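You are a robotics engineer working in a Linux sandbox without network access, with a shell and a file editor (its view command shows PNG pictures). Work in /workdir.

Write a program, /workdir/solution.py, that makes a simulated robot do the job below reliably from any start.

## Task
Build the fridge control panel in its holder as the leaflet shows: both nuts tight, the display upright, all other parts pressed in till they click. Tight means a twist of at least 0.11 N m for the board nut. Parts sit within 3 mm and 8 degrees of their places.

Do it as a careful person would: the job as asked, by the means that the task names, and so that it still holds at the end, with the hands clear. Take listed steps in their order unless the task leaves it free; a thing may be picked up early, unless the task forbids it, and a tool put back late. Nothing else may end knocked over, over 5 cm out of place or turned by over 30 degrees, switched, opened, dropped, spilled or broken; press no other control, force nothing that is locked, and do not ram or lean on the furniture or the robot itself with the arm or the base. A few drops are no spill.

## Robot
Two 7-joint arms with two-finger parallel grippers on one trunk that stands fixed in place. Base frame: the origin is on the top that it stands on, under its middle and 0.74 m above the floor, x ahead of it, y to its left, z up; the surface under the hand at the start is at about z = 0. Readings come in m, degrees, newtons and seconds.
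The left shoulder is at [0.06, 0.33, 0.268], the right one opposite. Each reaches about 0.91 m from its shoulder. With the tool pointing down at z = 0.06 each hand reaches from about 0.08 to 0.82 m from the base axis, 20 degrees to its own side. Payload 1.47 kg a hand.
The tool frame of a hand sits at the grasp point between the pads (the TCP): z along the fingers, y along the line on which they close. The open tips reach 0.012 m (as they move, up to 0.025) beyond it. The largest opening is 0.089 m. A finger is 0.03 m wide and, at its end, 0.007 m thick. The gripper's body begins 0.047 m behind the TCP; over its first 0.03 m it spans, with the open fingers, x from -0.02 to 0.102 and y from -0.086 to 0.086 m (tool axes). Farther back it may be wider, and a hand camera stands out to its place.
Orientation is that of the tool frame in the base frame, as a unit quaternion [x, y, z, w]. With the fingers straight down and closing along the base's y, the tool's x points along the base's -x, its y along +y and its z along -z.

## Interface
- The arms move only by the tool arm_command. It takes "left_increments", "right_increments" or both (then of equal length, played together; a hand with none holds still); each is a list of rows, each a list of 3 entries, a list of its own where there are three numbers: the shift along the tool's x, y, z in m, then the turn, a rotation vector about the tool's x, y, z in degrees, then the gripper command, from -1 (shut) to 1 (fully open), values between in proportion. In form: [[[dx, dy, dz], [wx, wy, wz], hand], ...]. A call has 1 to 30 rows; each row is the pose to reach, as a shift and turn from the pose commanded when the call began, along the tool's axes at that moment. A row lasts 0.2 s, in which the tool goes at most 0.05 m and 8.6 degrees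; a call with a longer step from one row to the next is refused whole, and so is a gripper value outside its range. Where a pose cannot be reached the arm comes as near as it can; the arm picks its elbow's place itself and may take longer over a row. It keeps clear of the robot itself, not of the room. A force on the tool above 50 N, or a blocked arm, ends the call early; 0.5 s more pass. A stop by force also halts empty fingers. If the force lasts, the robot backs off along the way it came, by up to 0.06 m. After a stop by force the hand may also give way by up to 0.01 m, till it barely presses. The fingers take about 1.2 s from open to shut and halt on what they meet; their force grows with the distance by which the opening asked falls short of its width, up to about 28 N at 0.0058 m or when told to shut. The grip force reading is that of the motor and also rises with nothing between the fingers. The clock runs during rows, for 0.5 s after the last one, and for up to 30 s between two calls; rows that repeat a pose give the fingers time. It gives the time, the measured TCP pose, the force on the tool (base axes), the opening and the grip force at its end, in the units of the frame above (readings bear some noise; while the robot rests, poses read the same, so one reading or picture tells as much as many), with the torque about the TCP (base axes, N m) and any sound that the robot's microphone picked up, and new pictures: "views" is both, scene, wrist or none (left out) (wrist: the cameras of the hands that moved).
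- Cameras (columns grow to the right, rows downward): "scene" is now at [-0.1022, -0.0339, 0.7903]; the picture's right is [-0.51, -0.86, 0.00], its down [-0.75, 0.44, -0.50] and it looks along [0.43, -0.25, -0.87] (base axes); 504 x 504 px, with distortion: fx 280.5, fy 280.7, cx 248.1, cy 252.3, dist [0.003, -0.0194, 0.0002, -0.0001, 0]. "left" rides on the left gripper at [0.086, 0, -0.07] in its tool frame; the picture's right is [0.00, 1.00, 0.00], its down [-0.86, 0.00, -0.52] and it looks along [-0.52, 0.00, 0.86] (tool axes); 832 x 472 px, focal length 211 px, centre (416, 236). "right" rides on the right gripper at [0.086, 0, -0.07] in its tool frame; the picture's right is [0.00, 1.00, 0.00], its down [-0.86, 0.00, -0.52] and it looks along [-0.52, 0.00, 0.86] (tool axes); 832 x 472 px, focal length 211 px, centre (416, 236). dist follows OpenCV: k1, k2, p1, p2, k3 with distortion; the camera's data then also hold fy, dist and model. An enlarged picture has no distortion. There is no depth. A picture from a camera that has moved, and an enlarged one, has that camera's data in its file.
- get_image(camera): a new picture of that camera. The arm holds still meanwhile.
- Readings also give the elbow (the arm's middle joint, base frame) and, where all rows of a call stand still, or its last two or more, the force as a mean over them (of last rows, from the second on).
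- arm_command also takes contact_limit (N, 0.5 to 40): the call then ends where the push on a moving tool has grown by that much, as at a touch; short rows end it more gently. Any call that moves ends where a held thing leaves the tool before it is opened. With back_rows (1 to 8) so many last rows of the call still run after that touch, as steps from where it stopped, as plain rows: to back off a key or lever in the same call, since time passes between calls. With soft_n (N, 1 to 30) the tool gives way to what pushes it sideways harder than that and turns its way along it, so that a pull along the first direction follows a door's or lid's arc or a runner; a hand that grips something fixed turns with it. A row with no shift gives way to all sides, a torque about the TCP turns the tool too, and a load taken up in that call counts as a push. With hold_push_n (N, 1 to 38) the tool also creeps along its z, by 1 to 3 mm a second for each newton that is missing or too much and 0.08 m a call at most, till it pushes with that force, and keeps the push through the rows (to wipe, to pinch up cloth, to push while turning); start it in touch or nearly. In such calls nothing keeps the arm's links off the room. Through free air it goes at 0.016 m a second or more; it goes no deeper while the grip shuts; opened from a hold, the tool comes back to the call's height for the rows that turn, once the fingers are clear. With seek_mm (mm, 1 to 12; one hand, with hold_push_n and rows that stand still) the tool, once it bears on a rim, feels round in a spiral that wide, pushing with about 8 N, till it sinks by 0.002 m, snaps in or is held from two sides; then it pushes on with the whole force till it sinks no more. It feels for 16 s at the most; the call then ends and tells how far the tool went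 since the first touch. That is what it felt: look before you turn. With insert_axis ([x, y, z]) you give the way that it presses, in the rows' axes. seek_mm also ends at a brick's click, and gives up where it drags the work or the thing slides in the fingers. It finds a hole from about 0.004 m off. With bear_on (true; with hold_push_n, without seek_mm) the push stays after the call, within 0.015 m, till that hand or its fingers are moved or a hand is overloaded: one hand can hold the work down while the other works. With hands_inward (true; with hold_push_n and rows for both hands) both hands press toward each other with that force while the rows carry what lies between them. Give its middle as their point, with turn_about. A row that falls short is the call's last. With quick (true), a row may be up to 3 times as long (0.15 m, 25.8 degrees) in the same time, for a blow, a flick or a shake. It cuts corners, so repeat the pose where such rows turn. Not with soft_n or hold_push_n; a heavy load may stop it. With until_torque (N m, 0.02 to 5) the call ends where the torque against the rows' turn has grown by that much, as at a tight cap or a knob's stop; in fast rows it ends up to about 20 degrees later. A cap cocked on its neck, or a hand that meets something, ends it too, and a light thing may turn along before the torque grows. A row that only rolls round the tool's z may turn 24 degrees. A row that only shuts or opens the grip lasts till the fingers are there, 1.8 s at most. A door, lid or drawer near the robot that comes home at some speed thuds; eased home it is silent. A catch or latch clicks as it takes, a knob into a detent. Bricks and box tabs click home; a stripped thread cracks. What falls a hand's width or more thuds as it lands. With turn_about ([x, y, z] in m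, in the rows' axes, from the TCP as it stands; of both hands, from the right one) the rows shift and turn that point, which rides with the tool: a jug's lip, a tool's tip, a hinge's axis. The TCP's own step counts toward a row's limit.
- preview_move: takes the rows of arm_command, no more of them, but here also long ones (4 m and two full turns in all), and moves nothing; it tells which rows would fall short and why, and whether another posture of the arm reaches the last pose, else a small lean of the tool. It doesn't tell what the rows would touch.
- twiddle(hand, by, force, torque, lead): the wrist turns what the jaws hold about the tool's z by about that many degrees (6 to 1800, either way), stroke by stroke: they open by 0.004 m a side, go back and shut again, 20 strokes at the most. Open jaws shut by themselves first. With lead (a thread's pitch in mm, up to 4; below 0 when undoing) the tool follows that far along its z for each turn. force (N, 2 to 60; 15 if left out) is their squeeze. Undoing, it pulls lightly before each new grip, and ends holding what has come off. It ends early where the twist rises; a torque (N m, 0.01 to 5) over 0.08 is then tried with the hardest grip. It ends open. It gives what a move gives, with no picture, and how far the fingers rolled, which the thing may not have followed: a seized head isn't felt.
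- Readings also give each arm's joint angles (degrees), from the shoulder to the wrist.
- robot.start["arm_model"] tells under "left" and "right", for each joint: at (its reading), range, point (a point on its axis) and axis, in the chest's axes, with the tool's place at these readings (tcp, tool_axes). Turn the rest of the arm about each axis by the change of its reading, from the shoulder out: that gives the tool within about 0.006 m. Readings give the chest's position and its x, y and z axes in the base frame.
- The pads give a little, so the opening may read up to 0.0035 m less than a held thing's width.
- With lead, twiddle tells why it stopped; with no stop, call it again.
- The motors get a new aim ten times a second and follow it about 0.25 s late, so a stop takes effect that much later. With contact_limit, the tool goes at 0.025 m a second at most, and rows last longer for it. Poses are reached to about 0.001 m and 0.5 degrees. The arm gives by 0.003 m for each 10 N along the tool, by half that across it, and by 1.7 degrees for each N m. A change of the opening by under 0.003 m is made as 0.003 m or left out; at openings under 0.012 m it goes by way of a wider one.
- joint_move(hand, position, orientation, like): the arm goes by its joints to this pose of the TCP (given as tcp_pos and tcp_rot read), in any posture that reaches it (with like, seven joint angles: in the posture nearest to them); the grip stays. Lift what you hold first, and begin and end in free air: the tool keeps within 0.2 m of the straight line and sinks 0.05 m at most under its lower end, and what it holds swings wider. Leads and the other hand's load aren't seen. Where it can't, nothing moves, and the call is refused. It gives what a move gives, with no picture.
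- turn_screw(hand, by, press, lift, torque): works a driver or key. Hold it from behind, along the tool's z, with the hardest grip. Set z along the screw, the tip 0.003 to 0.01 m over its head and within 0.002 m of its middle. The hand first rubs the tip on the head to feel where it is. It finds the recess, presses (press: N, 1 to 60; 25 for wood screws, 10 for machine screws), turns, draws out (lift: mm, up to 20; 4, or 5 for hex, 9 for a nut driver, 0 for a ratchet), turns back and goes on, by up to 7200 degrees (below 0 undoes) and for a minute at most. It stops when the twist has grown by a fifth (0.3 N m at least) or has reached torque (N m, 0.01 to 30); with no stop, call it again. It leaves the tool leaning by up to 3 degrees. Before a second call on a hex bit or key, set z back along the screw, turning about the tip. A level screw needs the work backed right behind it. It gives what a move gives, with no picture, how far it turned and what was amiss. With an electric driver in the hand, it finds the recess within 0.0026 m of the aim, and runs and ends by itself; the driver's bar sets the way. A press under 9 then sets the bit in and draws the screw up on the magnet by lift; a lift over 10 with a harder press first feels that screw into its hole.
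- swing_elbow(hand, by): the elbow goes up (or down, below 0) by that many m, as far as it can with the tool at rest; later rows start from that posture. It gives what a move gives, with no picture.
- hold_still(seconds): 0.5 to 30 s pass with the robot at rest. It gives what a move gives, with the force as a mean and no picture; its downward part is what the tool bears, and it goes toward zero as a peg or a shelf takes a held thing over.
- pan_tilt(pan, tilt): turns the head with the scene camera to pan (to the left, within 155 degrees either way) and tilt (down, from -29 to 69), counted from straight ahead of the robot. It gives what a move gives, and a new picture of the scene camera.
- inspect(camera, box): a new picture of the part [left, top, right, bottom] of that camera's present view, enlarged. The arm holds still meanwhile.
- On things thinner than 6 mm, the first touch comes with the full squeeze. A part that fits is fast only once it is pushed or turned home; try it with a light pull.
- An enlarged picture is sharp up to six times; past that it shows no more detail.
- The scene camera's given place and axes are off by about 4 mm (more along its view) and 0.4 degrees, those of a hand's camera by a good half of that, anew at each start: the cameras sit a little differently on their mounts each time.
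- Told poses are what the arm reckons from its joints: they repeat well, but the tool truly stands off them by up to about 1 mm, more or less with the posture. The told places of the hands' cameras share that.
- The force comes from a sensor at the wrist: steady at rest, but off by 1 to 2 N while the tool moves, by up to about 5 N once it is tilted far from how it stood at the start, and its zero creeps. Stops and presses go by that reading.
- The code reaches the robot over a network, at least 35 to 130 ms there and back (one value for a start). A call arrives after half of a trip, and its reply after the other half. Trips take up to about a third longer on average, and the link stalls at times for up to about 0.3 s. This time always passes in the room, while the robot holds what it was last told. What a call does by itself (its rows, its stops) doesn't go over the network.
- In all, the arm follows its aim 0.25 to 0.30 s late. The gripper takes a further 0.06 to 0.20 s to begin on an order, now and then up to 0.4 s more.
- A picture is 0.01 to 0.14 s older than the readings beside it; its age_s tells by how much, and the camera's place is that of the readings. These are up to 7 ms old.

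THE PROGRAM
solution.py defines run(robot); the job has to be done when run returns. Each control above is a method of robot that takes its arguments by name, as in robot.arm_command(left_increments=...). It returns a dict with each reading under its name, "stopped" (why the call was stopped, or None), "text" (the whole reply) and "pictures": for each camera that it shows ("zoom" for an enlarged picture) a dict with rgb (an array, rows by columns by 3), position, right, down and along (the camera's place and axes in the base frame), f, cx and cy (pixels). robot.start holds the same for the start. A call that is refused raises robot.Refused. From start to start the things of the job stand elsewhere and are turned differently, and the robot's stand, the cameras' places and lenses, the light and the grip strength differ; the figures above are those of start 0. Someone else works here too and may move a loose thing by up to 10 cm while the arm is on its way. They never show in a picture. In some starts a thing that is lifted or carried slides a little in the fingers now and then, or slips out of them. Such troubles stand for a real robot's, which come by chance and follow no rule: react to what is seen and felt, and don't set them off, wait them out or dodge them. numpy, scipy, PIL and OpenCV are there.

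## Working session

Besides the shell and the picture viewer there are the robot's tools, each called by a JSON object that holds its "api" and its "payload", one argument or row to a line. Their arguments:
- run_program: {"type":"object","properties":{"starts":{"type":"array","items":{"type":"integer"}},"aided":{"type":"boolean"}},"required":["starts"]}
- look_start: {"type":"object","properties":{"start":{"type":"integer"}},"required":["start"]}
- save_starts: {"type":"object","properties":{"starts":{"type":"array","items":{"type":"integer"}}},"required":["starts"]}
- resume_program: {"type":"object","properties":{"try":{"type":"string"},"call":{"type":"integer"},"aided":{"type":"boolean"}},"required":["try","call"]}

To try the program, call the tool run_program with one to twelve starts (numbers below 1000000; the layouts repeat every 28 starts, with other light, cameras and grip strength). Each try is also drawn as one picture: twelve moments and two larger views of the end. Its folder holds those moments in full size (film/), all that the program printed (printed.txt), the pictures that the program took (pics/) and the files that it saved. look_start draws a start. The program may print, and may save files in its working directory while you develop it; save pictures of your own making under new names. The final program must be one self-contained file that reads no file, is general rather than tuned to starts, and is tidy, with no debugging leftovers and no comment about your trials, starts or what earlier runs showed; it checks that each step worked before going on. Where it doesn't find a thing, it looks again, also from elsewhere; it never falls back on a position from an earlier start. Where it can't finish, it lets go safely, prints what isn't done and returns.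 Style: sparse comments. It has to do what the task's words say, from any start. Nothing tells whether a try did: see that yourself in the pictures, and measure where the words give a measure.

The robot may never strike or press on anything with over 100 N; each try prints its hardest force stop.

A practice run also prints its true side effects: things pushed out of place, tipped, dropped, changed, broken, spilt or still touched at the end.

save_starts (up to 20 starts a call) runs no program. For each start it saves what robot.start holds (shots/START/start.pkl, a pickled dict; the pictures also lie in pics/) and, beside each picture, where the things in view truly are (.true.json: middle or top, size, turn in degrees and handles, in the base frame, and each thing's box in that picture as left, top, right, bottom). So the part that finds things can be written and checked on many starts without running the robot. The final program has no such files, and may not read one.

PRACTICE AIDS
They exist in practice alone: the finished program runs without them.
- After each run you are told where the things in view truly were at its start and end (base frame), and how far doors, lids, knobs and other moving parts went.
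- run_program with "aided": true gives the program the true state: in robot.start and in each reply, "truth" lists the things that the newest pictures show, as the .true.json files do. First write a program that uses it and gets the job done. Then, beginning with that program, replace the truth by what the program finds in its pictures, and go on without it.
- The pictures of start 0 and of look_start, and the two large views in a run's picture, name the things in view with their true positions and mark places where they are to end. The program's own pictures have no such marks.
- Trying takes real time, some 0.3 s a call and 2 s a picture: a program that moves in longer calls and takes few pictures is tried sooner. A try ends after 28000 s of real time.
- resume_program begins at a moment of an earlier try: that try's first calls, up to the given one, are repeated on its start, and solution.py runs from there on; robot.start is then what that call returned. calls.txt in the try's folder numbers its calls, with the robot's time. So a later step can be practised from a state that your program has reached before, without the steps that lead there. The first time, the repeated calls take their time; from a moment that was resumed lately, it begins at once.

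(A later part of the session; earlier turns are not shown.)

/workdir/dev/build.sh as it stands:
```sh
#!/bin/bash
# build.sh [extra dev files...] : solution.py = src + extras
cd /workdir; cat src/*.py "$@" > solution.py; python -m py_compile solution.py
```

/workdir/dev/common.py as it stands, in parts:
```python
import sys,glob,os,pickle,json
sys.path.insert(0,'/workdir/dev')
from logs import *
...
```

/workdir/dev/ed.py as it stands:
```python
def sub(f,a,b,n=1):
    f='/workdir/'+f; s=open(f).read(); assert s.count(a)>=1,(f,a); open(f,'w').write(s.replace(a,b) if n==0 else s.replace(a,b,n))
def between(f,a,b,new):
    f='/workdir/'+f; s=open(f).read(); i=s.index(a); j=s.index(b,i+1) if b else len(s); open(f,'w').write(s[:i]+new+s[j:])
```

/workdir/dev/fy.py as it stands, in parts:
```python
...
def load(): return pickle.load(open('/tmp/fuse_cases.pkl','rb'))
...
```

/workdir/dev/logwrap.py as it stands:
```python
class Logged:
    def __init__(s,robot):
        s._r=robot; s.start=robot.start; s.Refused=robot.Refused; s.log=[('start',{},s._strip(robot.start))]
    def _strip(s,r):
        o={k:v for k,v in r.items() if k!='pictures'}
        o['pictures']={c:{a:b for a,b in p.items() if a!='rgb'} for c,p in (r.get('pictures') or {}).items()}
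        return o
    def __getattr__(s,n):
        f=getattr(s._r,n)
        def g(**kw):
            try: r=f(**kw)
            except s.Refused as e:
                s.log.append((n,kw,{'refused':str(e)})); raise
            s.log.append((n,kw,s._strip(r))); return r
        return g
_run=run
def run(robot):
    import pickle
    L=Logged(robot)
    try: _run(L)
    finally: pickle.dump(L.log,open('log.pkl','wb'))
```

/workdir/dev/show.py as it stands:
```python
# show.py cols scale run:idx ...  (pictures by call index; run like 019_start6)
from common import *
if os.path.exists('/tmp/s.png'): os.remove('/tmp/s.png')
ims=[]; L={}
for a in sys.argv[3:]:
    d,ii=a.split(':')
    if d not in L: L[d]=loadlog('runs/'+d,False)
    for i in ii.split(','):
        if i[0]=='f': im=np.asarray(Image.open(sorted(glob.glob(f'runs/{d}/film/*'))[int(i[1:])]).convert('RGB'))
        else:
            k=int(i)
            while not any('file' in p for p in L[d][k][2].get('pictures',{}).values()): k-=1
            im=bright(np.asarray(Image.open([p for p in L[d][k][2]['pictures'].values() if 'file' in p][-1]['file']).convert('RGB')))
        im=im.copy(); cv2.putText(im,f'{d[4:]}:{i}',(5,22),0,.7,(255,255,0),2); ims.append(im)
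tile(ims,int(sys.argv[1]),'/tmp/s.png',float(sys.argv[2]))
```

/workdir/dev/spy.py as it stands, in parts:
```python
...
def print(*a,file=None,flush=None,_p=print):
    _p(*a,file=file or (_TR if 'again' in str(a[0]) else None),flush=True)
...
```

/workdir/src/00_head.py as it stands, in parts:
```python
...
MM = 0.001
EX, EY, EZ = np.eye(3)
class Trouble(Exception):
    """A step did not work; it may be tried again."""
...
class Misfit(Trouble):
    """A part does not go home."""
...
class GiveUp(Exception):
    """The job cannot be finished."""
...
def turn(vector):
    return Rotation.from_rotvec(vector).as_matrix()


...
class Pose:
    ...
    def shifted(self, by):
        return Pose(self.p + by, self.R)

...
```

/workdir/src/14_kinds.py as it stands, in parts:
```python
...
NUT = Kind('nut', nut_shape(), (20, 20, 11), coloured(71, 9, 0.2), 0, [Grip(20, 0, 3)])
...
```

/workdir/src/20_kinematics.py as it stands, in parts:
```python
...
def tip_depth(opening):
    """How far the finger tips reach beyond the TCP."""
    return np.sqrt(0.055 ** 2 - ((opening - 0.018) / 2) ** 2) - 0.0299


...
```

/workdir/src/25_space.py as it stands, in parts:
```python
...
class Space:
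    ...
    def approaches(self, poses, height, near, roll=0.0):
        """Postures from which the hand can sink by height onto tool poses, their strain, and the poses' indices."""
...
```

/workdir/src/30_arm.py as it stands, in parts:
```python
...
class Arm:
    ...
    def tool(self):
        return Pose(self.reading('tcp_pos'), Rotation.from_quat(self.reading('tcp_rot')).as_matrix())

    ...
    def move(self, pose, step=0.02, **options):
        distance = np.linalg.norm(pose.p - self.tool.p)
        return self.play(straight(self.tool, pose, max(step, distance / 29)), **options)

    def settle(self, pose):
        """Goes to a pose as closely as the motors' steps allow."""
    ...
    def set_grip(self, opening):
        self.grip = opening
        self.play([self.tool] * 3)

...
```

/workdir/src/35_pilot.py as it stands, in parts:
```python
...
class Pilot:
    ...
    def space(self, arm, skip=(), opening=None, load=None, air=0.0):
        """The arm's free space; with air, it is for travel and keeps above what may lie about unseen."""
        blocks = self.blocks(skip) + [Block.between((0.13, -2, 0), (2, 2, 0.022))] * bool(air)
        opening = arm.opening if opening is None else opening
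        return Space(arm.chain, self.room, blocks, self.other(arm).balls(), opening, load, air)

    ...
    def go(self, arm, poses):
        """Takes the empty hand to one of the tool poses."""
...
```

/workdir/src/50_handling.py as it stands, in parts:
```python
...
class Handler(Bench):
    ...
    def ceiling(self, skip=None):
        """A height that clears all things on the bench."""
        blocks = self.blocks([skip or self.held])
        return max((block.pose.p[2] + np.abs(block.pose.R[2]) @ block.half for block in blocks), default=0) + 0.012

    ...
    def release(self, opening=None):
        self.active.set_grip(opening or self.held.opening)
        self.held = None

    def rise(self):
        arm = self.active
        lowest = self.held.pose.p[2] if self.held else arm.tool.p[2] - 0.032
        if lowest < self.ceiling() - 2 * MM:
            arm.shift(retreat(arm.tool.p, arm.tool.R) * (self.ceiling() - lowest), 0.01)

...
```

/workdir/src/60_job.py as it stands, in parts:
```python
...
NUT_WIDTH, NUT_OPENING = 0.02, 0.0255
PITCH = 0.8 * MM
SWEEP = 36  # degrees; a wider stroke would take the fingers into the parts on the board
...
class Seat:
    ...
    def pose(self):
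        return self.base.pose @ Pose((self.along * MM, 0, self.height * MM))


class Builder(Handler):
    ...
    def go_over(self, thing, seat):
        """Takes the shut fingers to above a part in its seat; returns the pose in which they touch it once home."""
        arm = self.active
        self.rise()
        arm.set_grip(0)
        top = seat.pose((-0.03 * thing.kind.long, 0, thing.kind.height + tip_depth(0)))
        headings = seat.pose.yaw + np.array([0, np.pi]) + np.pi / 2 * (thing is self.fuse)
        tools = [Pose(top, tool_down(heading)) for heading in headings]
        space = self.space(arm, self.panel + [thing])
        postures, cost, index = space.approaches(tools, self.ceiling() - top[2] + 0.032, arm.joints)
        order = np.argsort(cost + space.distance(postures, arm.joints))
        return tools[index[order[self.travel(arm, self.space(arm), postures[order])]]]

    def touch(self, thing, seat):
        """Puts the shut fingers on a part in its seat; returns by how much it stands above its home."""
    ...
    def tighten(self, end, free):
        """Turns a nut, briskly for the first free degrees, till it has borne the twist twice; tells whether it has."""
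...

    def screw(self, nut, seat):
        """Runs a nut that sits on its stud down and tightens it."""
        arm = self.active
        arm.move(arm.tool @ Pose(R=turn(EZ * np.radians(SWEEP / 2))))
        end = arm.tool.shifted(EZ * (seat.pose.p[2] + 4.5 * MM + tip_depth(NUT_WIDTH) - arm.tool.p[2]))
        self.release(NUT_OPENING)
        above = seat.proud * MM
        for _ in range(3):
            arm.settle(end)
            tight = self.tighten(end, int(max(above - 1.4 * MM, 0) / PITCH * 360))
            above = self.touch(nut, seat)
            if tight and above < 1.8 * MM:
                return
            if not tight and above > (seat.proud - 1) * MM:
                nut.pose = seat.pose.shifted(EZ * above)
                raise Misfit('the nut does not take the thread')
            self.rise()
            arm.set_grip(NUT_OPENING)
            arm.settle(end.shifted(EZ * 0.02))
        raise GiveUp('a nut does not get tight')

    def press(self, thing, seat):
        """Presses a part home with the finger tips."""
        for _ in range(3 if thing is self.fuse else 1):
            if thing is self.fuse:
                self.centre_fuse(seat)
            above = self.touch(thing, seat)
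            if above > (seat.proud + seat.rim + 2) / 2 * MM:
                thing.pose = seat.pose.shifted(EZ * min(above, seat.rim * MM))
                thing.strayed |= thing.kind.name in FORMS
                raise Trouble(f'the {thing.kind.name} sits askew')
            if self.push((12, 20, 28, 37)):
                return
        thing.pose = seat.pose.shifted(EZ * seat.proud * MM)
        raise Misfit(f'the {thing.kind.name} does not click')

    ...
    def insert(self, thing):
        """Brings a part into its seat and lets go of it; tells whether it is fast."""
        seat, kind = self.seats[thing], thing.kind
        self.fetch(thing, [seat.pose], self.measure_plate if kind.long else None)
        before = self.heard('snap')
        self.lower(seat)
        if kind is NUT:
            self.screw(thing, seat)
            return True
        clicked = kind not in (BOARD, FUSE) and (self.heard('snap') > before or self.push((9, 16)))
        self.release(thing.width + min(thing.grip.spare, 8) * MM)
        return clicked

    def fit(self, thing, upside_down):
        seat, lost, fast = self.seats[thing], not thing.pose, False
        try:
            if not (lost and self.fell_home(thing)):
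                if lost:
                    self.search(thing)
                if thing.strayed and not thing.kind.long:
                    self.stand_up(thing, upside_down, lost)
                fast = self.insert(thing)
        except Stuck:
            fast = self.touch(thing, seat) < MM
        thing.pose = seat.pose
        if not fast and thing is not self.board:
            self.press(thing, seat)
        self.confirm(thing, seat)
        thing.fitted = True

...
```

```bash
cd /workdir && cat > dev/calls.py <<'E'
import sys,pickle,numpy as np
from scipy.spatial.transform import Rotation as R
L=pickle.load(open('/workdir/runs/'+sys.argv[1]+'/log.pkl','rb'))
a,b=int(sys.argv[2]),int(sys.argv[3])
np.set_printoptions(precision=1,suppress=True,linewidth=200)
for k in range(a,b+1):
    n,kw,r=L[k]
    if n=='inspect' or 'right_tcp_pos' not in r: continue
    M=R.from_quat(r['right_tcp_rot']).as_matrix()
    rows=kw.get('right_increments',[[[0,0,0],[0,0,0],0]])
    opts={a:b for a,b in kw.items() if 'incre' not in a and a not in('position','orientation','like','hand')}
    print(k,len(rows),np.array(rows[-1][0])*1000,np.array(rows[-1][1]),'->',np.array(r['right_tcp_pos'])*1000,'yaw%.1f'%np.degrees(np.arctan2(M[1,0],M[0,0])),'tilt%.1f'%np.degrees(np.arccos(-M[2,2])),'o%.1f'%(r['right_opening']*1000),'F',np.array(r['right_contact_force']),'Mz%.2f'%r['right_moment'][2],str(r.get('stopped'))[:25],list(opts.values()),r.get('heard') or '')
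E
python dev/calls.py 039_start293 262 330 | sed -E 's/ +/ /g; s/\[ /[/g'
```

```text
263 2 [1.2 1.1 21.7] [-0. 0.2 0.1] -> [314.1 -27.9 70.2] yaw-89.8 tilt0.2 o19.2 F [-0.1 0.5 0.1] Mz0.01 None [12] 
265 1 [1.3 -0.3 -0.3] [-0. 0.2 0.1] -> [314.3 -29.5 70.4] yaw-89.9 tilt0.5 o19.2 F [-0.3 0.9 0.2] Mz0.01 None [12] 
266 1 [-0.3 -0.1 -0.1] [0.2 -0.4 0. ] -> [314.5 -29.4 70.9] yaw-89.9 tilt0.2 o19.2 F [-0.2 0.9 0.1] Mz0.01 None [12] 
267 16 [0. 0. 15.] [0. 0. 0.] -> [314.4 -29. 62.4] yaw-89.9 tilt0.2 o19.2 F [-0.1 0.5 0.4] Mz0.01 stopped in row 11 (right [3] 
268 7 [0. -0. 6.5] [0. 0. 0.] -> [314.4 -29. 62.4] yaw-89.9 tilt0.2 o19.2 F [0. 0.5 0.3] Mz0.02 stopped in row 3 (right h [3] 
269 3 [0. 0. 0.] [0. -0. 18.] -> [314.2 -29.1 62.4] yaw-108.0 tilt0.1 o19.2 F [-0.7 0.8 0.5] Mz0.01 None [] 
270 3 [0. 0. 0.] [0. 0. 0.] -> [314.4 -29.2 62.5] yaw-108.0 tilt0.2 o25.1 F [-0.2 0.7 0.7] Mz0.01 None [] 
271 1 [-0. 0.2 4.4] [-0.1 0.1 -0. ] -> [314.4 -29. 58.1] yaw-108.0 tilt0.2 o25.1 F [0.1 0.7 0.2] Mz0.01 None [12] 
272 5 [-0. -0. -1.] [-0. -0. -36.] -> [314.6 -29. 59.5] yaw-71.7 tilt0.2 o19.2 F [0.3 0.6 0.9] Mz0.01 None [] 
273 3 [0. 0. 1.] [0. 0. 36.] -> [314.8 -29. 59.6] yaw-107.8 tilt0.6 o19.2 F [-0.2 0.5 1. ] Mz0.01 stopped in row 3 (right h [0.1] 
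274 3 [0. 0. 0.] [0. 0. 0.] -> [314.8 -29. 59.5] yaw-107.8 tilt0.6 o25.1 F [-0.2 0.4 0.4] Mz0.01 None [] 
275 1 [0.3 0.6 1.4] [-0.4 -0.2 0.2] -> [314.5 -28.6 58.5] yaw-107.8 tilt0.1 o25.7 F [0.5 0.2 0.7] Mz0.01 None [12] 
277 5 [-0. -0. -1.] [-0. -0. -36.] -> [314.3 -28.5 58.7] yaw-71.9 tilt0.3 o19.2 F [2.2 1.2 0.5] Mz0.02 None [] 
278 19 [0. 0. 1.] [0. 0. 36.] -> [314. -28.7 58.7] yaw-108.0 tilt0.4 o19.2 F [0.7 0.2 3.3] Mz0.02 None [0.18] 
280 5 [-0. -0. -1.] [-0. -0. -36.] -> [314.3 -28.6 59. ] yaw-71.6 tilt0.2 o19.2 F [1. 0.9 0.3] Mz0.03 None [] 
281 3 [0. 0. 1.] [0. 0. 36.] -> [314.2 -28.5 58.9] yaw-108.3 tilt0.2 o19.2 F [-0.5 0.3 3. ] Mz0.02 None [0.1] 
282 5 [-0. -0. -1.] [-0. -0. -36.] -> [314.4 -28.7 59.6] yaw-71.9 tilt0.2 o19.2 F [0.5 0.8 0.4] Mz0.02 None [] 
283 3 [0. 0. 1.] [0. 0. 36.] -> [314.2 -28.7 59.5] yaw-107.8 tilt0.2 o19.2 F [0.1 0.2 3.1] Mz0.03 None [0.1] 
284 5 [-0. -0. -1.] [-0. -0. -36.] -> [314.4 -28.6 59.6] yaw-71.6 tilt0.1 o19.2 F [0. 0.4 0.3] Mz0.02 None [] 
285 3 [0. 0. 1.] [0. 0. 36.] -> [314.4 -28.5 59.6] yaw-108.0 tilt0.1 o19.2 F [-0.8 0. 2.8] Mz0.02 None [0.1] 
286 5 [-0. -0. -1.] [-0. -0. -36.] -> [314.5 -29.2 58.9] yaw-71.7 tilt0.2 o18.9 F [2. 1. 0.2] Mz0.02 None [] 
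287 3 [0. 0. 1.] [0. 0. 36.] -> [313.8 -29.1 58.9] yaw-108.0 tilt0.2 o18.9 F [0.6 0.3 3. ] Mz0.04 None [0.1] 
288 5 [-0. -0. -1.] [-0. -0. -36.] -> [314.5 -29.3 59.6] yaw-71.9 tilt0.1 o18.9 F [1.1 1. 0.2] Mz0.01 None [] 
289 3 [0. 0. 1.] [0. 0. 36.] -> [314.1 -29.2 59.6] yaw-107.6 tilt0.1 o18.9 F [0.3 1.1 1. ] Mz0.00 stopped in row 3 (right h [0.1] 
290 3 [0. 0. 0.] [0. 0. 0.] -> [314.1 -29.2 59.6] yaw-107.6 tilt0.1 o25.1 F [-0.1 0.4 0. ] Mz0.01 None [] 
291 1 [-0.1 -0.1 1.5] [-0. 0. 0.4] -> [314.6 -29.1 58.5] yaw-108.1 tilt0.1 o25.1 F [0.4 0.5 1. ] Mz0.00 None [12] 
293 5 [-0. -0. -1.] [-0. -0. -36.] -> [314.2 -28.8 59.3] yaw-72.3 tilt0.2 o19.2 F [0.4 0.8 0.6] Mz0.01 None [] 
294 19 [0. 0. 1.] [0. 0. 36.] -> [313.9 -28.7 59.3] yaw-107.8 tilt0.1 o19.2 F [-0.3 0.2 3.4] Mz0.03 None [0.18] 
296 5 [-0. -0. -1.] [-0. -0. -36.] -> [314.3 -29.1 59.2] yaw-72.0 tilt0.2 o19.2 F [0.3 0.7 0.2] Mz0.02 None [] 
297 3 [0. 0. 1.] [0. 0. 36.] -> [314.1 -28.7 59.1] yaw-108.2 tilt0.2 o19.2 F [-0.7 0.1 2.9] Mz0.03 None [0.1] 
298 5 [-0. -0. -1.] [-0. -0. -36.] -> [314.7 -29.1 58.7] yaw-72.2 tilt0.2 o19.2 F [0.1 1.3 0.5] Mz0.02 None [] 
299 3 [0. 0. 1.] [0. 0. 36.] -> [314.7 -29. 58.6] yaw-108.1 tilt0.1 o19.2 F [0.6 0.8 0.8] Mz-0.02 None [0.1] 
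300 5 [-0. -0. -1.] [-0. -0. -36.] -> [314.7 -29.2 59.3] yaw-72.2 tilt0.1 o19.2 F [0.6 1.5 0.5] Mz0.01 None [] 
301 3 [0. 0. 1.] [0. 0. 36.] -> [314.5 -29.1 59.3] yaw-108.1 tilt0.3 o19.2 F [0. 0.8 3. ] Mz0.02 None [0.1] 
302 5 [-0. -0. -1.] [-0. -0. -36.] -> [315.1 -29. 59.4] yaw-72.0 tilt0.1 o18.9 F [0.1 0.6 0.4] Mz0.01 None [] 
303 3 [0. 0. 1.] [0. 0. 36.] -> [314.8 -29. 59.4] yaw-108.2 tilt0.2 o18.9 F [0.1 0.4 3. ] Mz0.02 None [0.1] 
304 5 [-0. -0. -1.] [-0. -0. -36.] -> [314.7 -29. 59.4] yaw-71.9 tilt0.1 o18.9 F [0.3 0.5 0.1] Mz0.02 None [] 
305 3 [0. 0. 1.] [0. 0. 36.] -> [314.6 -28.9 59.3] yaw-108.2 tilt0.0 o18.9 F [0.4 2.7 2.6] Mz0.02 None [0.1] 
306 5 [-0. -0. -1.] [-0. -0. -36.] -> [314.8 -29.3 59.9] yaw-71.9 tilt0.1 o19.2 F [1.4 -0.4 2.7] Mz0.02 None [] 
307 3 [0. 0. 1.] [0. 0. 36.] -> [314. -28.9 59.7] yaw-107.8 tilt0.1 o19.2 F [-0.4 -0.6 5.7] Mz0.02 None [0.1] 
308 5 [-0. -0. -1.] [-0. -0. -36.] -> [315.1 -28.9 60.1] yaw-71.9 tilt0.1 o19.2 F [1.2 0.6 2.2] Mz-0.01 None [] 
309 3 [0. 0. 1.] [0. 0. 36.] -> [314.1 -28.8 59.8] yaw-108.0 tilt0.2 o19.2 F [-1.9 0.1 6.2] Mz0.05 None [0.1] 
310 5 [-0. -0. -1.] [-0. -0. -36.] -> [314.5 -29.1 59.3] yaw-72.0 tilt0.4 o18.9 F [1.4 1.7 1.4] Mz0.01 None [] 
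311 3 [0. 0. 1.] [0. 0. 36.] -> [314.2 -29.2 59.3] yaw-107.8 tilt0.2 o18.9 F [0.6 0.5 0.8] Mz-0.05 stopped in row 3 (right h [0.1] 
312 3 [0. 0. 0.] [0. 0. 0.] -> [314.2 -29.2 59.4] yaw-107.8 tilt0.2 o25.1 F [0.1 0.7 0.3] Mz0.00 None [] 
313 1 [-0.1 0. 1.3] [-0.1 -0.1 0.2] -> [314.3 -29.2 59.3] yaw-107.8 tilt0.4 o25.1 F [0.1 0.7 2.1] Mz-0.02 None [12] 
314 1 [-0.1 0.1 1.2] [-0.3 -0. 0.2] -> [314.6 -28.9 59.5] yaw-108.4 tilt0.2 o25.7 F [0.2 0.2 5.3] Mz-0.01 None [12] 
315 1 [0.3 0.3 1.4] [0.2 -0.1 -0.4] -> [315.6 -29.1 58.7] yaw-108.0 tilt0.4 o25.9 F [1.8 -0.8 8.6] Mz0.00 None [12] 
316 1 [0.4 1.3 0.6] [-0.2 0.3 -0. ] -> [312. -28.4 54.8] yaw-107.8 tilt0.2 o25.1 F [0.1 3.4 0.6] Mz0.02 None [12] 
317 5 [-0.1 -0.1 -41.2] [0. 0. 0.] -> [312.6 -28.7 96.4] yaw-107.8 tilt0.3 o25.1 F [0.6 0.9 0.1] Mz0.00 None [] 
318 3 [0. 0. 0.] [0. 0. 0.] -> [312.8 -28.9 96.1] yaw-107.8 tilt0.3 o33.2 F [0.2 0.6 -0.1] Mz-0.01 None [] 
319 1 [0 0 0] [0 0 0] -> [314.5 -28.5 92. ] yaw-90.0 tilt0.3 o33.2 F [0.2 0.4 0.2] Mz-0.01 None [] 
321 1 [2.2 0.2 11.5] [-0.2 0.2 -0.1] -> [314. -31.3 80.7] yaw-90.0 tilt0.4 o33.2 F [0.1 0.7 0.4] Mz-0.01 None [12] 
322 1 [-0.7 -0.4 0.2] [0. -0.3 -0.1] -> [314.2 -30.2 80.7] yaw-89.5 tilt0.6 o33.2 F [0. 0.8 0. ] Mz0.00 None [12] 
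323 1 [0.4 -0.2 0.2] [0.4 -0.1 0.4] -> [315.2 -30.6 80.7] yaw-90.0 tilt0.3 o33.2 F [0. 1.1 0.2] Mz0.00 None [12] 
324 1 [0. 0.8 0.2] [-0.2 0.2 -0.1] -> [313.7 -30.9 80.4] yaw-90.0 tilt0.3 o33.2 F [0.3 0.6 0.1] Mz-0.01 None [12] 
325 7 [-0.1 -0. 18. ] [0. 0. 0.] -> [314.3 -30.8 61.6] yaw-90.0 tilt0.3 o33.2 F [-0.4 0.3 0.3] Mz0.00 None [5] 
326 3 [0. 0. 0.] [0. 0. 0.] -> [314.4 -30.8 61.7] yaw-90.1 tilt0.3 o20.0 F [0.6 0.4 0.2] Mz0.00 None [] 
328 1 [-0.2 0. -4.8] [-0.1 -0.2 -0.2] -> [314.2 -31.2 65.8] yaw-90.2 tilt0.3 o20.0 F [2.7 0.5 -2.9] Mz0.00 None [] 
329 3 [0. -0. 4.] [0. 0. 0.] -> [314.1 -30.4 62.3] yaw-90.0 tilt0.5 o20.0 F [1.1 1.4 -0.5] Mz-0.01 None [5] 
330 3 [0. 0. 0.] [0. 0. 0.] -> [313.9 -30.5 62.9] yaw-90.0 tilt0.5 o32.7 F [0. 0.7 0.3] Mz-0.01 None [] 
```

```bash
cd /workdir && cat src/14_kinds.py | head -120; python dev/show.py 2 1.0 039_start293:295,320 
```

```text
def hue_of(rgb):
    """Hue in degrees from red toward yellow, and saturation."""
    red, green, blue = np.moveaxis(rgb / (rgb.sum(-1, keepdims=True) + 15), -1, 0)
    across, along = (red + green) / 2 - blue, 0.866 * (red - green)
    return np.degrees(np.arctan2(across, along)), np.hypot(across, along)


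def coloured(hue, width, strong, too_strong=9.0):
    def likeness(rgb, _cell):
        found, saturation = hue_of(rgb)
        match = np.exp(-(wrap(found - hue, 360) / width) ** 2 - (saturation / too_strong) ** 4)
        return match * np.clip(1.4 * saturation / strong - 0.4, 0, 1)
    return likeness


def black(rgb, cell):
    light = rgb.mean(2) + 5
    around = cv2.morphologyEx(light, cv2.MORPH_CLOSE, np.ones((int(0.02 / cell) * 2 + 1,) * 2))
    return np.clip(np.log(around / light) / 0.7 - 0.15, 0, 1) * np.clip(2 - hue_of(rgb)[1] / 0.09, 0, 1)


def cream(rgb, _cell):
    hue, saturation = hue_of(rgb)
    return np.clip(saturation * np.sin(np.radians(hue)) / 0.035, -1, 1.3) * np.exp(-(saturation / 0.08) ** 4)


def digits(rgb, cell):
    dark = black(rgb, cell)
    return np.minimum(dark + 2 * cv2.blur(dark, (9, 9)) * coloured(140, 30, 0.08)(rgb, cell), 1)


def white(rgb, _cell):
    """Grey spots that are lighter than what is round them, and not part of a long strip."""
    light = rgb.mean(2) + 5
    strips = [cv2.line(np.zeros((23, 23), np.uint8), (11 - x, 11 - y), (11 + x, 11 + y), 1)
              for x, y in np.rint(circle(0, 0, 22, 24)[:12]).astype(int).tolist()]
    around = np.max([cv2.morphologyEx(light, cv2.MORPH_OPEN, kernel) for kernel in [np.ones((7, 7)), *strips]], 0)
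    return np.clip(np.log(light / around) / 0.3, 0, 1) * np.clip(2 - hue_of(rgb)[1] / 0.04, 0, 1)


STANCES = (  # of the hand: lean in degrees and sideways shift in mm; the plainest first
    [(0, 0)], [(25, 0)], [(-20, 0)], [(0, 11), (0, -11)], [(45, 0), (-35, 0)], [(53, 0), (61, 0)])
UPRIGHT, STEEP = STANCES[:1], ([(0, 0)], [(10, 0), (-10, 0)])


@dataclass(frozen=True)
class Grip:
    """The width between the pads, their place along a thing and the height of their tips, in mm.

    heading: 0 across the thing, 90 from end to end. spare: by how much the fingers open wider.
    levels: the hand stays upright, and a thing that lies aslant turns level between the pads.
    stances: those in which the grip is firm.
    """
    width: float
    along: float
    tip: float
    heading: float = 0
    spare: float = 13
    levels: bool = False
    stances: tuple = STANCES


@dataclass(eq=False)
class Kind:
    """A sort of thing; all lengths are in mm.

    turns: in how many ways it looks the same, 0 if round. rim: the wall of a hollow thing.
    propped: it may lie on something, aslant. boxes: their place along it and size, if one box is too coarse.
    tipping: the grip by which a thing that has fallen over is given a quarter turn.
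    """
    name: str
    shape: Shape
    size: tuple
    likeness: object
    turns: int = 0
    grips: list = ()
    rim: float = 0.0
    propped: bool = False
    boxes: tuple = ()
    tipping: Grip = None

    @property
    def long(self):
        return self.size[0] > 100

    @property
    def height(self):
        return self.size[2] * MM

    def corners(self, more=0.0):
        length, width = np.array(self.size[:2]) * MM / 2 + more
        return np.array(list(itertools.product((-length, length), (-width, width), (0, self.height))))

    def screen(self, more):
        length, width, height = self.size
        return Shape().solid(rectangle(0, 0, length + 2 * more, width + 2 * more), -1, height + more / 2)


def quarter_turns(kind, count):
    """How a thing stands on the bench after quarter turns, each of which takes its +x side down."""
    R = turn(EY * count * np.pi / 2)
    return Pose(EZ * (np.abs(R[2]) @ kind.size) * MM / 2, R) @ Pose(-EZ * kind.height / 2)


def fallen(kind, count):
    """A small thing that has gone over its long edge: by two quarter turns it is upside down, by three on its side."""
    across = Pose(R=turn(EZ * np.pi / 2))
    frame = quarter_turns(replace(kind, size=np.abs(across.R) @ kind.size), count) @ across
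    length, width, height = np.abs(frame.R) @ kind.size
    shape = Shape(kind.shape.spacing).add(kind.shape, frame).done()
    grips = [Grip(width, 0, height / 2 - 3.5), Grip(length, 0, height / 2 - 3.5, 90)]
    if count == 2:
        turns, tipping = kind.turns and max(kind.turns, 2), Grip(width, 0, height - 5.5)
    else:
        turns, tipping = 1, Grip(width, 5.5 - length / 2, height / 2)
    return Kind(kind.name, shape, (length, width, height), kind.likeness, turns, grips, tipping=tipping)
```

View /tmp/s.png

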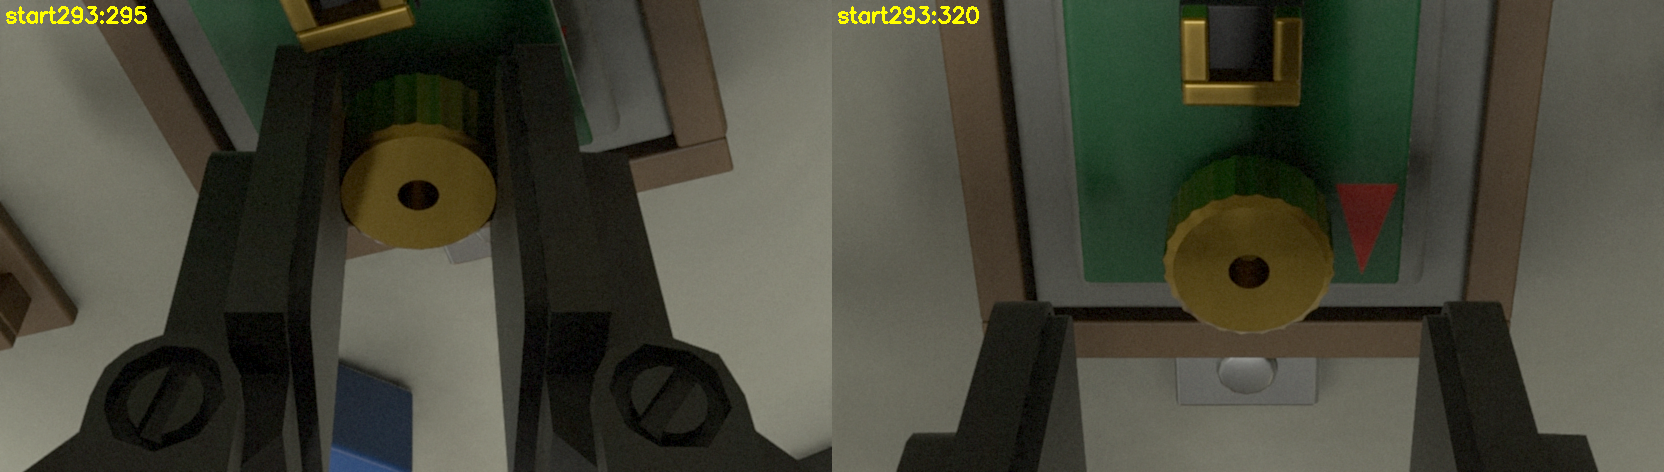

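```bash
cd /workdir && cp -r src keep/039src && cat dev/ed.py | head -20; grep -n "def approaches" -A28 src/25_space.py; grep -n "screw\|tighten\|stroke" dev/spy.py dev/e33.py; cat dev/e33.py | head -30
```

```text
def sub(f,a,b,n=1):
    f='/workdir/'+f; s=open(f).read(); assert s.count(a)>=1,(f,a); open(f,'w').write(s.replace(a,b) if n==0 else s.replace(a,b,n))
def between(f,a,b,new):
    f='/workdir/'+f; s=open(f).read(); i=s.index(a); j=s.index(b,i+1) if b else len(s); open(f,'w').write(s[:i]+new+s[j:])
139:    def approaches(self, poses, height, near, roll=0.0):
140-        """Postures from which the hand can sink by height onto tool poses, their strain, and the poses' indices."""
141-        q, index = self.postures(poses, near)
142-        if not len(q):
143-            return q, np.zeros(0), index
144-        strain, sound = self.strain(q), self.can_roll(q, roll)
145-        position, rotation = self.chain.tcp(q)
146-        for share in (1 / 3, 2 / 3, 1):
147-            before = q
148-            q, miss, _ = self.chain.reach(q, position + retreat(position, rotation) * height * share, rotation)
149-            sound &= (miss < 0.3 * MM) & (self.clearance(q) > 0) & (np.abs(q - before)[:, :3].max(1) < 2.5 * height)
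150-        return q[sound], np.maximum(strain, self.strain(q))[sound], index[sound]
151-
152-    def distance(self, a, b):
153-        return np.linalg.norm((a - b) * self.WEIGHTS, axis=-1)
154-
155-    def passable(self, a, b, least=0.0):
156-        count = int(self.distance(a, b) / 0.025) + 2
157-        q = a + np.linspace(0, 1, count + 1)[1:, None] * (b - a)
158-        return all(self.clearance(part).min() >= least for part in (q[::-6], q))
159-
160-    def waypoints(self, start, goal):
161-        """Postures with the hand on and above the straight line between two postures."""
162-        share, rise = (v.reshape(-1, 1) for v in np.meshgrid(np.linspace(0, 1, 5), (0, 0.02, 0.06, 0.14)))
163-        ends = self.chain.tcp(np.array([start, goal]))[0]
164-        q = start + share * (goal - start)
165-        q, reached = self.eased(q, ends[0] + share * (ends[1] - ends[0]) + rise * EZ, self.chain.tcp(q)[1], (0.2, 0.1))
166-        return q[reached & (self.clearance(q) > 0)]
167-
dev/spy.py:64:_wrap(Builder,'screw',lambda s,r,*a:f"{r}")
dev/spy.py:80:_st=Builder.stroke
dev/spy.py:81:def _stroke(s,end,pace,torque,*a):
dev/spy.py:85:    if r or pace<5 or z: _say('stroke',pace,torque,r,'sum',_S['turn'],'Mz',m,z)
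dev/spy.py:87:Builder.stroke=_stroke
dev/spy.py:88:_sc=Builder.screw
dev/spy.py:89:def _screw(s,*a): _S['turn']=0; return _sc(s,*a)
dev/spy.py:90:Builder.screw=_screw


# ---- experiment: first try beside the aim, then seek
_play = Arm.play
def _play2(s, poses, **k):
    if 'seek_mm' not in k: return _play(s, poses, **k)
    t0, p0 = _S['t'], s.tool.p
    r = _play(s, poses, **k); B = _S['b']
    _say('SEEK', B.held.kind.name, f"{_S['t']-t0:.1f}s", 'moved', (s.tool.p - p0) * 1e3, 'F', s.force, r.get('heard'), str(r['stopped'])[30:70])
    if _S['truth']:
        s.look(s.tool(NUT.corners(.02))); _say('   after', _truth(B.held.kind, s.tool @ B.hold))
    return r
Arm.play = _play2
_in = Builder.install
def _install(s, t):
    _S['b'] = s; return _in(s, t)
Builder.install = _install
```

```bash
cd /workdir && cat > /tmp/ed1.py <<'E'
import sys; sys.path.insert(0,'/workdir/dev')
from ed import *
between('src/60_job.py','    def screw(self, nut, seat):','    def press(self','''    def screw(self, nut, seat, above):
        """Runs a nut down its stud, on whose axis the hand is, and tightens it; above is how far it has to go."""
        arm = self.active
        end = Pose((*arm.tool.p[:2], seat.pose.p[2] + 4.5 * MM + tip_depth(NUT_WIDTH)),
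                   arm.tool.R @ turn(EZ * np.radians(SWEEP / 2)))
        for _ in range(3):
            if self.held:
                arm.move(Pose(arm.tool.p, end.R))
                self.release(NUT_OPENING)
            else:
                self.rise()
                arm.set_grip(NUT_OPENING)
                arm.settle(end.shifted(EZ * 0.02))
            arm.settle(end)
            tight = self.tighten(end, int(max(above - 1.4 * MM, 0) / PITCH * 360))
            above = self.touch(nut, seat)
            if tight and above < 1.8 * MM:
                return
            if not tight and above > (seat.proud - 1) * MM:
                nut.pose = seat.pose.shifted(EZ * above)
                raise Misfit('the nut does not take the thread')
        raise GiveUp('a nut does not get tight')

''')
sub('src/60_job.py','''            self.screw(thing, seat)
            return True''','''            self.screw(thing, seat, seat.proud * MM)
            return True''')
sub('src/60_job.py','''            fast = self.touch(thing, seat) < MM
''','''            above = self.touch(thing, seat)
            if thing.kind is NUT:
                self.screw(thing, seat, above)
            fast = thing.kind is NUT or above < MM
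''')
sub('src/60_job.py','''        postures, cost, index = space.approaches(tools, self.ceiling() - top[2] + 0.032, arm.joints)
''','''        roll = 0.5 * (thing.kind is NUT)
        postures, cost, index = space.approaches(tools, self.ceiling() - top[2] + 0.032, arm.joints, roll)
''')
E
python /tmp/ed1.py && cat > dev/e35.py <<'E'


# ---- experiment: a Trouble in the midst of screwing, once a nut
_st35 = Builder.stroke
def _stroke35(s, end, pace, torque):
    _S['n35'] = _S.get('n35', 0) + 1
    if _S['n35'] in (25, 120):
        s.active.set_grip(NUT_OPENING)
        raise Trouble('forced')
    return _st35(s, end, pace, torque)
Builder.stroke = _stroke35
E
bash dev/build.sh dev/spy.py dev/e35.py dev/logwrap.py && time python dev/smoke.py 0 | tail -3
```

```text
0 no nut
0 done 35
real	0m35.477s
user	0m30.124s
sys	0m5.536s
```

```bash
cd /workdir && cat dev/smoke.py | tail -32
```

```text
            for sh,dg,g in rows:
                e=t@Pose(sh,turn(np.radians(dg))); q=arm.chain.reach(q,e.p[None],e.R[None])[0]
            put(arm,q[0]); o=(g+1)/2*FULL_OPENING; L.readings[arm.side+'_opening']=o if o>0 else st.get('w',0)
            if 'hold_push_n' in k: L.sounds.append('snap')
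            return {'stopped':'torque' if 'until_torque' in k else None}
        raise SystemError(name)
    L.call=call
    class V:
        def __init__(v,arm): v.tool=arm.tool
        def __iter__(v): return iter(())
        def behind(v,x): return v
    for a in (B.left,B.right): a.look=lambda pts,a=a:V(a)
    G['fit_pose']=lambda views,shape,pose,*a,**k:(pose,Fit(np.zeros(3),.9,1,[],[]))
    G['find']=lambda views,forms,low,high,level=0:([(t.kind,t.pose) for t in B.things if t.kind in forms and t.strayed][0],.9)
    G['find_near']=lambda views,forms,near,*a:([t.kind for t in B.things if t.pose is near][0],near)
    for a in (B.left,B.right):
        def sink(depth,step=.002,limit=4,a=a,orig=a.sink):
            who=sys._getframe(1).f_code.co_name; short={'touch':.0045}.get(who,0)
            return orig(depth-short,step,limit)+short
        a.sink=sink
    take=B.take
    def tk(th,way): st['w']=th.width; return take(th,way)
    B.take=tk
    return B
for s in map(int,sys.argv[1:]):
    B=mock(s); B.use(B.right); t0=time.time()
    for th in B.seats:
        if not th.pose: th.pose=B.seats[th].pose; th.fitted=True; continue
        if th is B.buzzer:
            th.strayed=True; B.stand_up(th,True,False)
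        B.install(th)
    B.withdraw(); print(s,'done',round(time.time()-t0))
```

{"api": "run_program", "payload": {
  "starts": [293,302,303,304,307],
  "aided": true
}}

```text
start 293: the program ran to its end; ended at 1214 s after 790 calls; force stops 0; side effects: none; picture: runs/040_start293/film.png
truly, at the start (base frame, m): circuit board middle [0.193, -0.225, 0.02], turned 85.0 degrees; board nut middle [0.115, -0.104, 0.006], turned 53.0 degrees; board nut middle [0.394, -0.359, 0.006], turned 99.0 degrees; fuse middle [0.413, -0.003, 0.015], turned -90.0 degrees; relay middle [0.36, 0.064, 0.009], turned 131.0 degrees; buzzer middle [0.502, 0.03, 0.009], turned 171.0 degrees; number display middle [0.26, 0.119, 0.009], turned 19.0 degrees; panel cover middle [0.474, -0.16, 0.017], turned 91.0 degrees; orange key cap middle [0.413, -0.408, 0.008], turned 175.0 degrees; blue key cap middle [0.329, -0.421, 0.008], turned -28.0 degrees; green key cap middle [0.194, -0.42, 0.008], turned 66.0 degrees; fuse rest middle [0.413, -0.003, 0.007], turned -90.0 degrees; panel back plate middle [0.315, -0.165, 0.026], turned -90.0 degrees; board rest middle [0.231, -0.13, 0.006], turned -88.0 degrees; leaflet middle [0.642, -0.194, 0.133], turned -93.0 degrees; dishcloth middle [0.391, 0.224, 0.016], its own corners [[0.37, 0.205, 0.001], [0.388, 0.119, 0.009], [0.335, 0.232, 0.035], [0.481, 0.317, 0.001]], 32% lying open
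truly, at the end (base frame, m): circuit board middle [0.315, -0.164, 0.039], turned -90.0 degrees; board nut middle [0.316, -0.026, 0.034], turned 141.0 degrees; fuse middle [0.315, -0.065, 0.038], turned -90.0 degrees; relay middle [0.315, -0.102, 0.038], turned 91.0 degrees; buzzer middle [0.315, -0.132, 0.038], turned 156.0 degrees; number display middle [0.316, -0.176, 0.038], turned -90.0 degrees; panel cover middle [0.315, -0.164, 0.035], turned -90.0 degrees; orange key cap middle [0.316, -0.216, 0.054], turned -140.0 degrees; blue key cap middle [0.316, -0.242, 0.054], turned 6.0 degrees; green key cap middle [0.316, -0.268, 0.054], turned 126.0 degrees; scouring block middle [0.265, 0.346, 0.039], turned 0.0 degrees; mist bottle middle [0.265, 0.417, 0.056], turned -90.0 degrees; dishcloth middle [0.391, 0.224, 0.016], its own corners [[0.37, 0.205, 0.001], [0.388, 0.119, 0.009], [0.335, 0.232, 0.035], [0.481, 0.317, 0.001]], 32% lying open; drip cup middle [0.265, 0.488, 0.022], turned -90.0 degrees; teal cleaning caddy middle [0.425, 0.477, 0.023], turned -90.0 degrees
The panel is built.

start 302: the program ran to its end; ended at 1639 s after 1053 calls; force stops 0; side effects: none; picture: runs/040_start302/film.png
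truly, at the start (base frame, m): circuit board middle [0.2, -0.126, 0.025], turned -92.0 degrees; board nut middle [0.274, 0.086, 0.006], turned 123.0 degrees; board nut middle [0.113, -0.226, 0.006], turned -19.0 degrees; fuse middle [0.36, 0.062, 0.015], turned -84.0 degrees; relay middle [0.23, 0.162, 0.009], turned 110.0 degrees; buzzer middle [0.138, -0.124, 0.009], turned 148.0 degrees; number display middle [0.204, -0.335, 0.009], turned 106.0 degrees; panel cover middle [0.482, -0.201, 0.017], turned -92.0 degrees; orange key cap middle [0.319, -0.392, 0.008], turned -27.0 degrees; blue key cap middle [0.416, -0.071, 0.008], turned 121.0 degrees; green key cap middle [0.271, -0.374, 0.008], turned -161.0 degrees; leaflet middle [0.641, -0.095, 0.133], turned -88.0 degrees; fuse rest middle [0.361, 0.062, 0.007], turned -84.0 degrees; panel back plate middle [0.315, -0.165, 0.026], turned -90.0 degrees; dishcloth middle [0.391, 0.224, 0.016], its own corners [[0.37, 0.206, 0.001], [0.388, 0.119, 0.009], [0.335, 0.232, 0.035], [0.481, 0.317, 0.001]], 32% lying open; board rest middle [0.2, -0.126, 0.006], turned -92.0 degrees
truly, at the end (base frame, m): circuit board middle [0.316, -0.165, 0.039], turned -90.0 degrees; fuse middle [0.316, -0.067, 0.038], turned -90.0 degrees; number display middle [0.316, -0.177, 0.038], turned -90.0 degrees; panel cover middle [0.316, -0.165, 0.035], turned -90.0 degrees; orange key cap middle [0.316, -0.217, 0.054], turned 4.0 degrees; blue key cap middle [0.316, -0.243, 0.054], turned 76.0 degrees; green key cap middle [0.316, -0.269, 0.054], turned -146.0 degrees; scouring block middle [0.265, 0.346, 0.039], turned 0.0 degrees; mist bottle middle [0.265, 0.417, 0.056], turned -90.0 degrees; dishcloth middle [0.391, 0.224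, 0.016], its own corners [[0.37, 0.206, 0.001], [0.388, 0.119, 0.009], [0.335, 0.232, 0.035], [0.481, 0.317, 0.001]], 32% lying open; drip cup middle [0.265, 0.488, 0.022], turned -90.0 degrees; teal cleaning caddy middle [0.425, 0.477, 0.023], turned -90.0 degrees
The panel is built.

start 303: the program ran to its end; ended at 1314 s after 820 calls; force stops 0; side effects: none; picture: runs/040_start303/film.png
truly, at the start (base frame, m): circuit board middle [0.234, -0.181, 0.025], turned -90.0 degrees; board nut middle [0.307, -0.425, 0.006], turned 19.0 degrees; fuse middle [0.324, 0.064, 0.015], turned -105.0 degrees; relay middle [0.223, 0.0, 0.009], turned 2.0 degrees; buzzer middle [0.201, 0.104, 0.009], turned -23.0 degrees; number display middle [0.406, -0.271, 0.009], turned -118.0 degrees; panel cover middle [0.487, -0.1, 0.017], turned -92.0 degrees; orange key cap middle [0.248, -0.418, 0.008], turned -149.0 degrees; blue key cap middle [0.179, -0.361, 0.008], turned 15.0 degrees; panel back plate middle [0.315, -0.165, 0.026], turned -90.0 degrees; fuse rest middle [0.325, 0.064, 0.007], turned -105.0 degrees; board rest middle [0.234, -0.181, 0.006], turned -90.0 degrees; leaflet middle [0.648, -0.109, 0.133], turned -93.0 degrees; dishcloth middle [0.391, 0.224, 0.016], its own corners [[0.37, 0.206, 0.001], [0.388, 0.119, 0.009], [0.335, 0.232, 0.035], [0.481, 0.317, 0.001]], 32% lying open
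truly, at the end (base frame, m): circuit board middle [0.316, -0.165, 0.039], turned -90.0 degrees; board nut middle [0.316, -0.302, 0.034], turned 75.0 degrees; fuse middle [0.317, -0.066, 0.038], turned -90.0 degrees; relay middle [0.317, -0.103, 0.038], turned 0.0 degrees; buzzer middle [0.317, -0.133, 0.038], turned -67.0 degrees; number display middle [0.316, -0.177, 0.038], turned -90.0 degrees; panel cover middle [0.316, -0.164, 0.035], turned -90.0 degrees; orange key cap middle [0.316, -0.217, 0.054], turned -104.0 degrees; blue key cap middle [0.316, -0.243, 0.054], turned 76.0 degrees; green key cap middle [0.316, -0.269, 0.054], turned 3.0 degrees; scouring block middle [0.265, 0.346, 0.039], turned 0.0 degrees; mist bottle middle [0.265, 0.417, 0.056], turned -90.0 degrees; dishcloth middle [0.391, 0.224, 0.016], its own corners [[0.37, 0.206, 0.001], [0.388, 0.119, 0.009], [0.335, 0.232, 0.035], [0.481, 0.317, 0.001]], 32% lying open; drip cup middle [0.265, 0.488, 0.022], turned -90.0 degrees; teal cleaning caddy middle [0.425, 0.477, 0.023], turned -90.0 degrees
The panel is built.

start 304: the program ran to its end; ended at 1338 s after 856 calls; force stops 0; side effects: none; picture: runs/040_start304/film.png
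truly, at the start (base frame, m): circuit board middle [0.12, -0.109, 0.015], turned 178.0 degrees; board nut middle [0.305, 0.064, 0.006], turned -24.0 degrees; board nut middle [0.268, -0.386, 0.006], turned 116.0 degrees; fuse middle [0.398, -0.044, 0.015], turned -104.0 degrees; relay middle [0.134, -0.209, 0.009], turned 147.0 degrees; buzzer middle [0.399, -0.209, 0.009], turned -25.0 degrees; number display middle [0.382, -0.428, 0.009], turned -41.0 degrees; panel cover middle [0.475, -0.096, 0.017], turned -93.0 degrees; orange key cap middle [0.196, -0.355, 0.008], turned -126.0 degrees; blue key cap middle [0.128, -0.403, 0.008], turned 9.0 degrees; green key cap middle [0.222, -0.409, 0.008], turned 28.0 degrees; fuse rest middle [0.399, -0.044, 0.007], turned -104.0 degrees; panel back plate middle [0.315, -0.165, 0.026], turned -90.0 degrees; leaflet middle [0.641, -0.146, 0.133], turned -93.0 degrees; board rest middle [0.221, -0.136, 0.006], turned -88.0 degrees; dishcloth middle [0.391, 0.224, 0.016], its own corners [[0.37, 0.206, 0.001], [0.388, 0.119, 0.009], [0.335, 0.232, 0.035], [0.481, 0.317, 0.001]], 32% lying open
truly, at the end (base frame, m): circuit board middle [0.316, -0.164, 0.039], turned -90.0 degrees; board nut middle [0.316, -0.026, 0.034], turned -45.0 degrees; board nut middle [0.315, -0.302, 0.034], turned 125.0 degrees; fuse middle [0.316, -0.066, 0.038], turned -90.0 degrees; buzzer middle [0.316, -0.132, 0.038], turned -84.0 degrees; number display middle [0.316, -0.176, 0.038], turned -90.0 degrees; panel cover middle [0.315, -0.164, 0.035], turned -90.0 degrees; orange key cap middle [0.316, -0.216, 0.054], turned -81.0 degrees; blue key cap middle [0.316, -0.242, 0.054], turned 100.0 degrees; green key cap middle [0.316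, -0.268, 0.054], turned 88.0 degrees; scouring block middle [0.265, 0.346, 0.039], turned 0.0 degrees; mist bottle middle [0.265, 0.417, 0.056], turned -90.0 degrees; dishcloth middle [0.391, 0.224, 0.016], its own corners [[0.37, 0.206, 0.001], [0.388, 0.119, 0.009], [0.335, 0.232, 0.035], [0.481, 0.317, 0.001]], 32% lying open; drip cup middle [0.265, 0.488, 0.022], turned -90.0 degrees; teal cleaning caddy middle [0.425, 0.477, 0.023], turned -90.0 degrees
The panel is built.

start 307: the program ran to its end; ended at 1465 s after 895 calls; force stops 0; side effects: none; picture: runs/040_start307/film.png
truly, at the start (base frame, m): circuit board middle [0.211, -0.052, 0.025], turned 92.0 degrees; board nut middle [0.4, -0.061, 0.006], turned -79.0 degrees; board nut middle [0.207, -0.284, 0.006], turned -121.0 degrees; fuse middle [0.405, 0.013, 0.015], turned -98.0 degrees; relay middle [0.386, 0.089, 0.009], turned 64.0 degrees; number display middle [0.399, -0.214, 0.009], turned 147.0 degrees; panel cover middle [0.483, -0.084, 0.017], turned -94.0 degrees; orange key cap middle [0.303, -0.46, 0.008], turned 78.0 degrees; blue key cap middle [0.247, -0.414, 0.008], turned -119.0 degrees; green key cap middle [0.203, -0.404, 0.008], turned -118.0 degrees; fuse rest middle [0.405, 0.013, 0.007], turned -98.0 degrees; panel back plate middle [0.315, -0.165, 0.026], turned -90.0 degrees; board rest middle [0.207, -0.134, 0.006], turned -88.0 degrees; leaflet middle [0.648, -0.209, 0.133], turned -93.0 degrees; dishcloth middle [0.391, 0.224, 0.016], its own corners [[0.37, 0.205, 0.001], [0.388, 0.119, 0.009], [0.335, 0.232, 0.035], [0.481, 0.317, 0.001]], 32% lying open
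truly, at the end (base frame, m): circuit board middle [0.316, -0.165, 0.039], turned -90.0 degrees; board nut middle [0.316, -0.303, 0.034], turned -171.0 degrees; board nut middle [0.316, -0.027, 0.034], turned 70.0 degrees; fuse middle [0.316, -0.067, 0.038], turned -90.0 degrees; relay middle [0.316, -0.103, 0.038], turned 91.0 degrees; number display middle [0.316, -0.177, 0.038], turned -90.0 degrees; panel cover middle [0.316, -0.165, 0.035], turned -90.0 degrees; orange key cap middle [0.316, -0.217, 0.054], turned 137.0 degrees; blue key cap middle [0.316, -0.243, 0.054], turned -74.0 degrees; green key cap middle [0.316, -0.269, 0.054], turned -43.0 degrees; scouring block middle [0.265, 0.346, 0.039], turned 0.0 degrees; mist bottle middle [0.265, 0.417, 0.056], turned -90.0 degrees; dishcloth middle [0.391, 0.224, 0.016], its own corners [[0.37, 0.205, 0.001], [0.388, 0.119, 0.009], [0.335, 0.232, 0.035], [0.481, 0.317, 0.001]], 32% lying open; drip cup middle [0.265, 0.488, 0.022], turned -90.0 degrees; teal cleaning caddy middle [0.425, 0.477, 0.023], turned -90.0 degrees
The panel is built.
```

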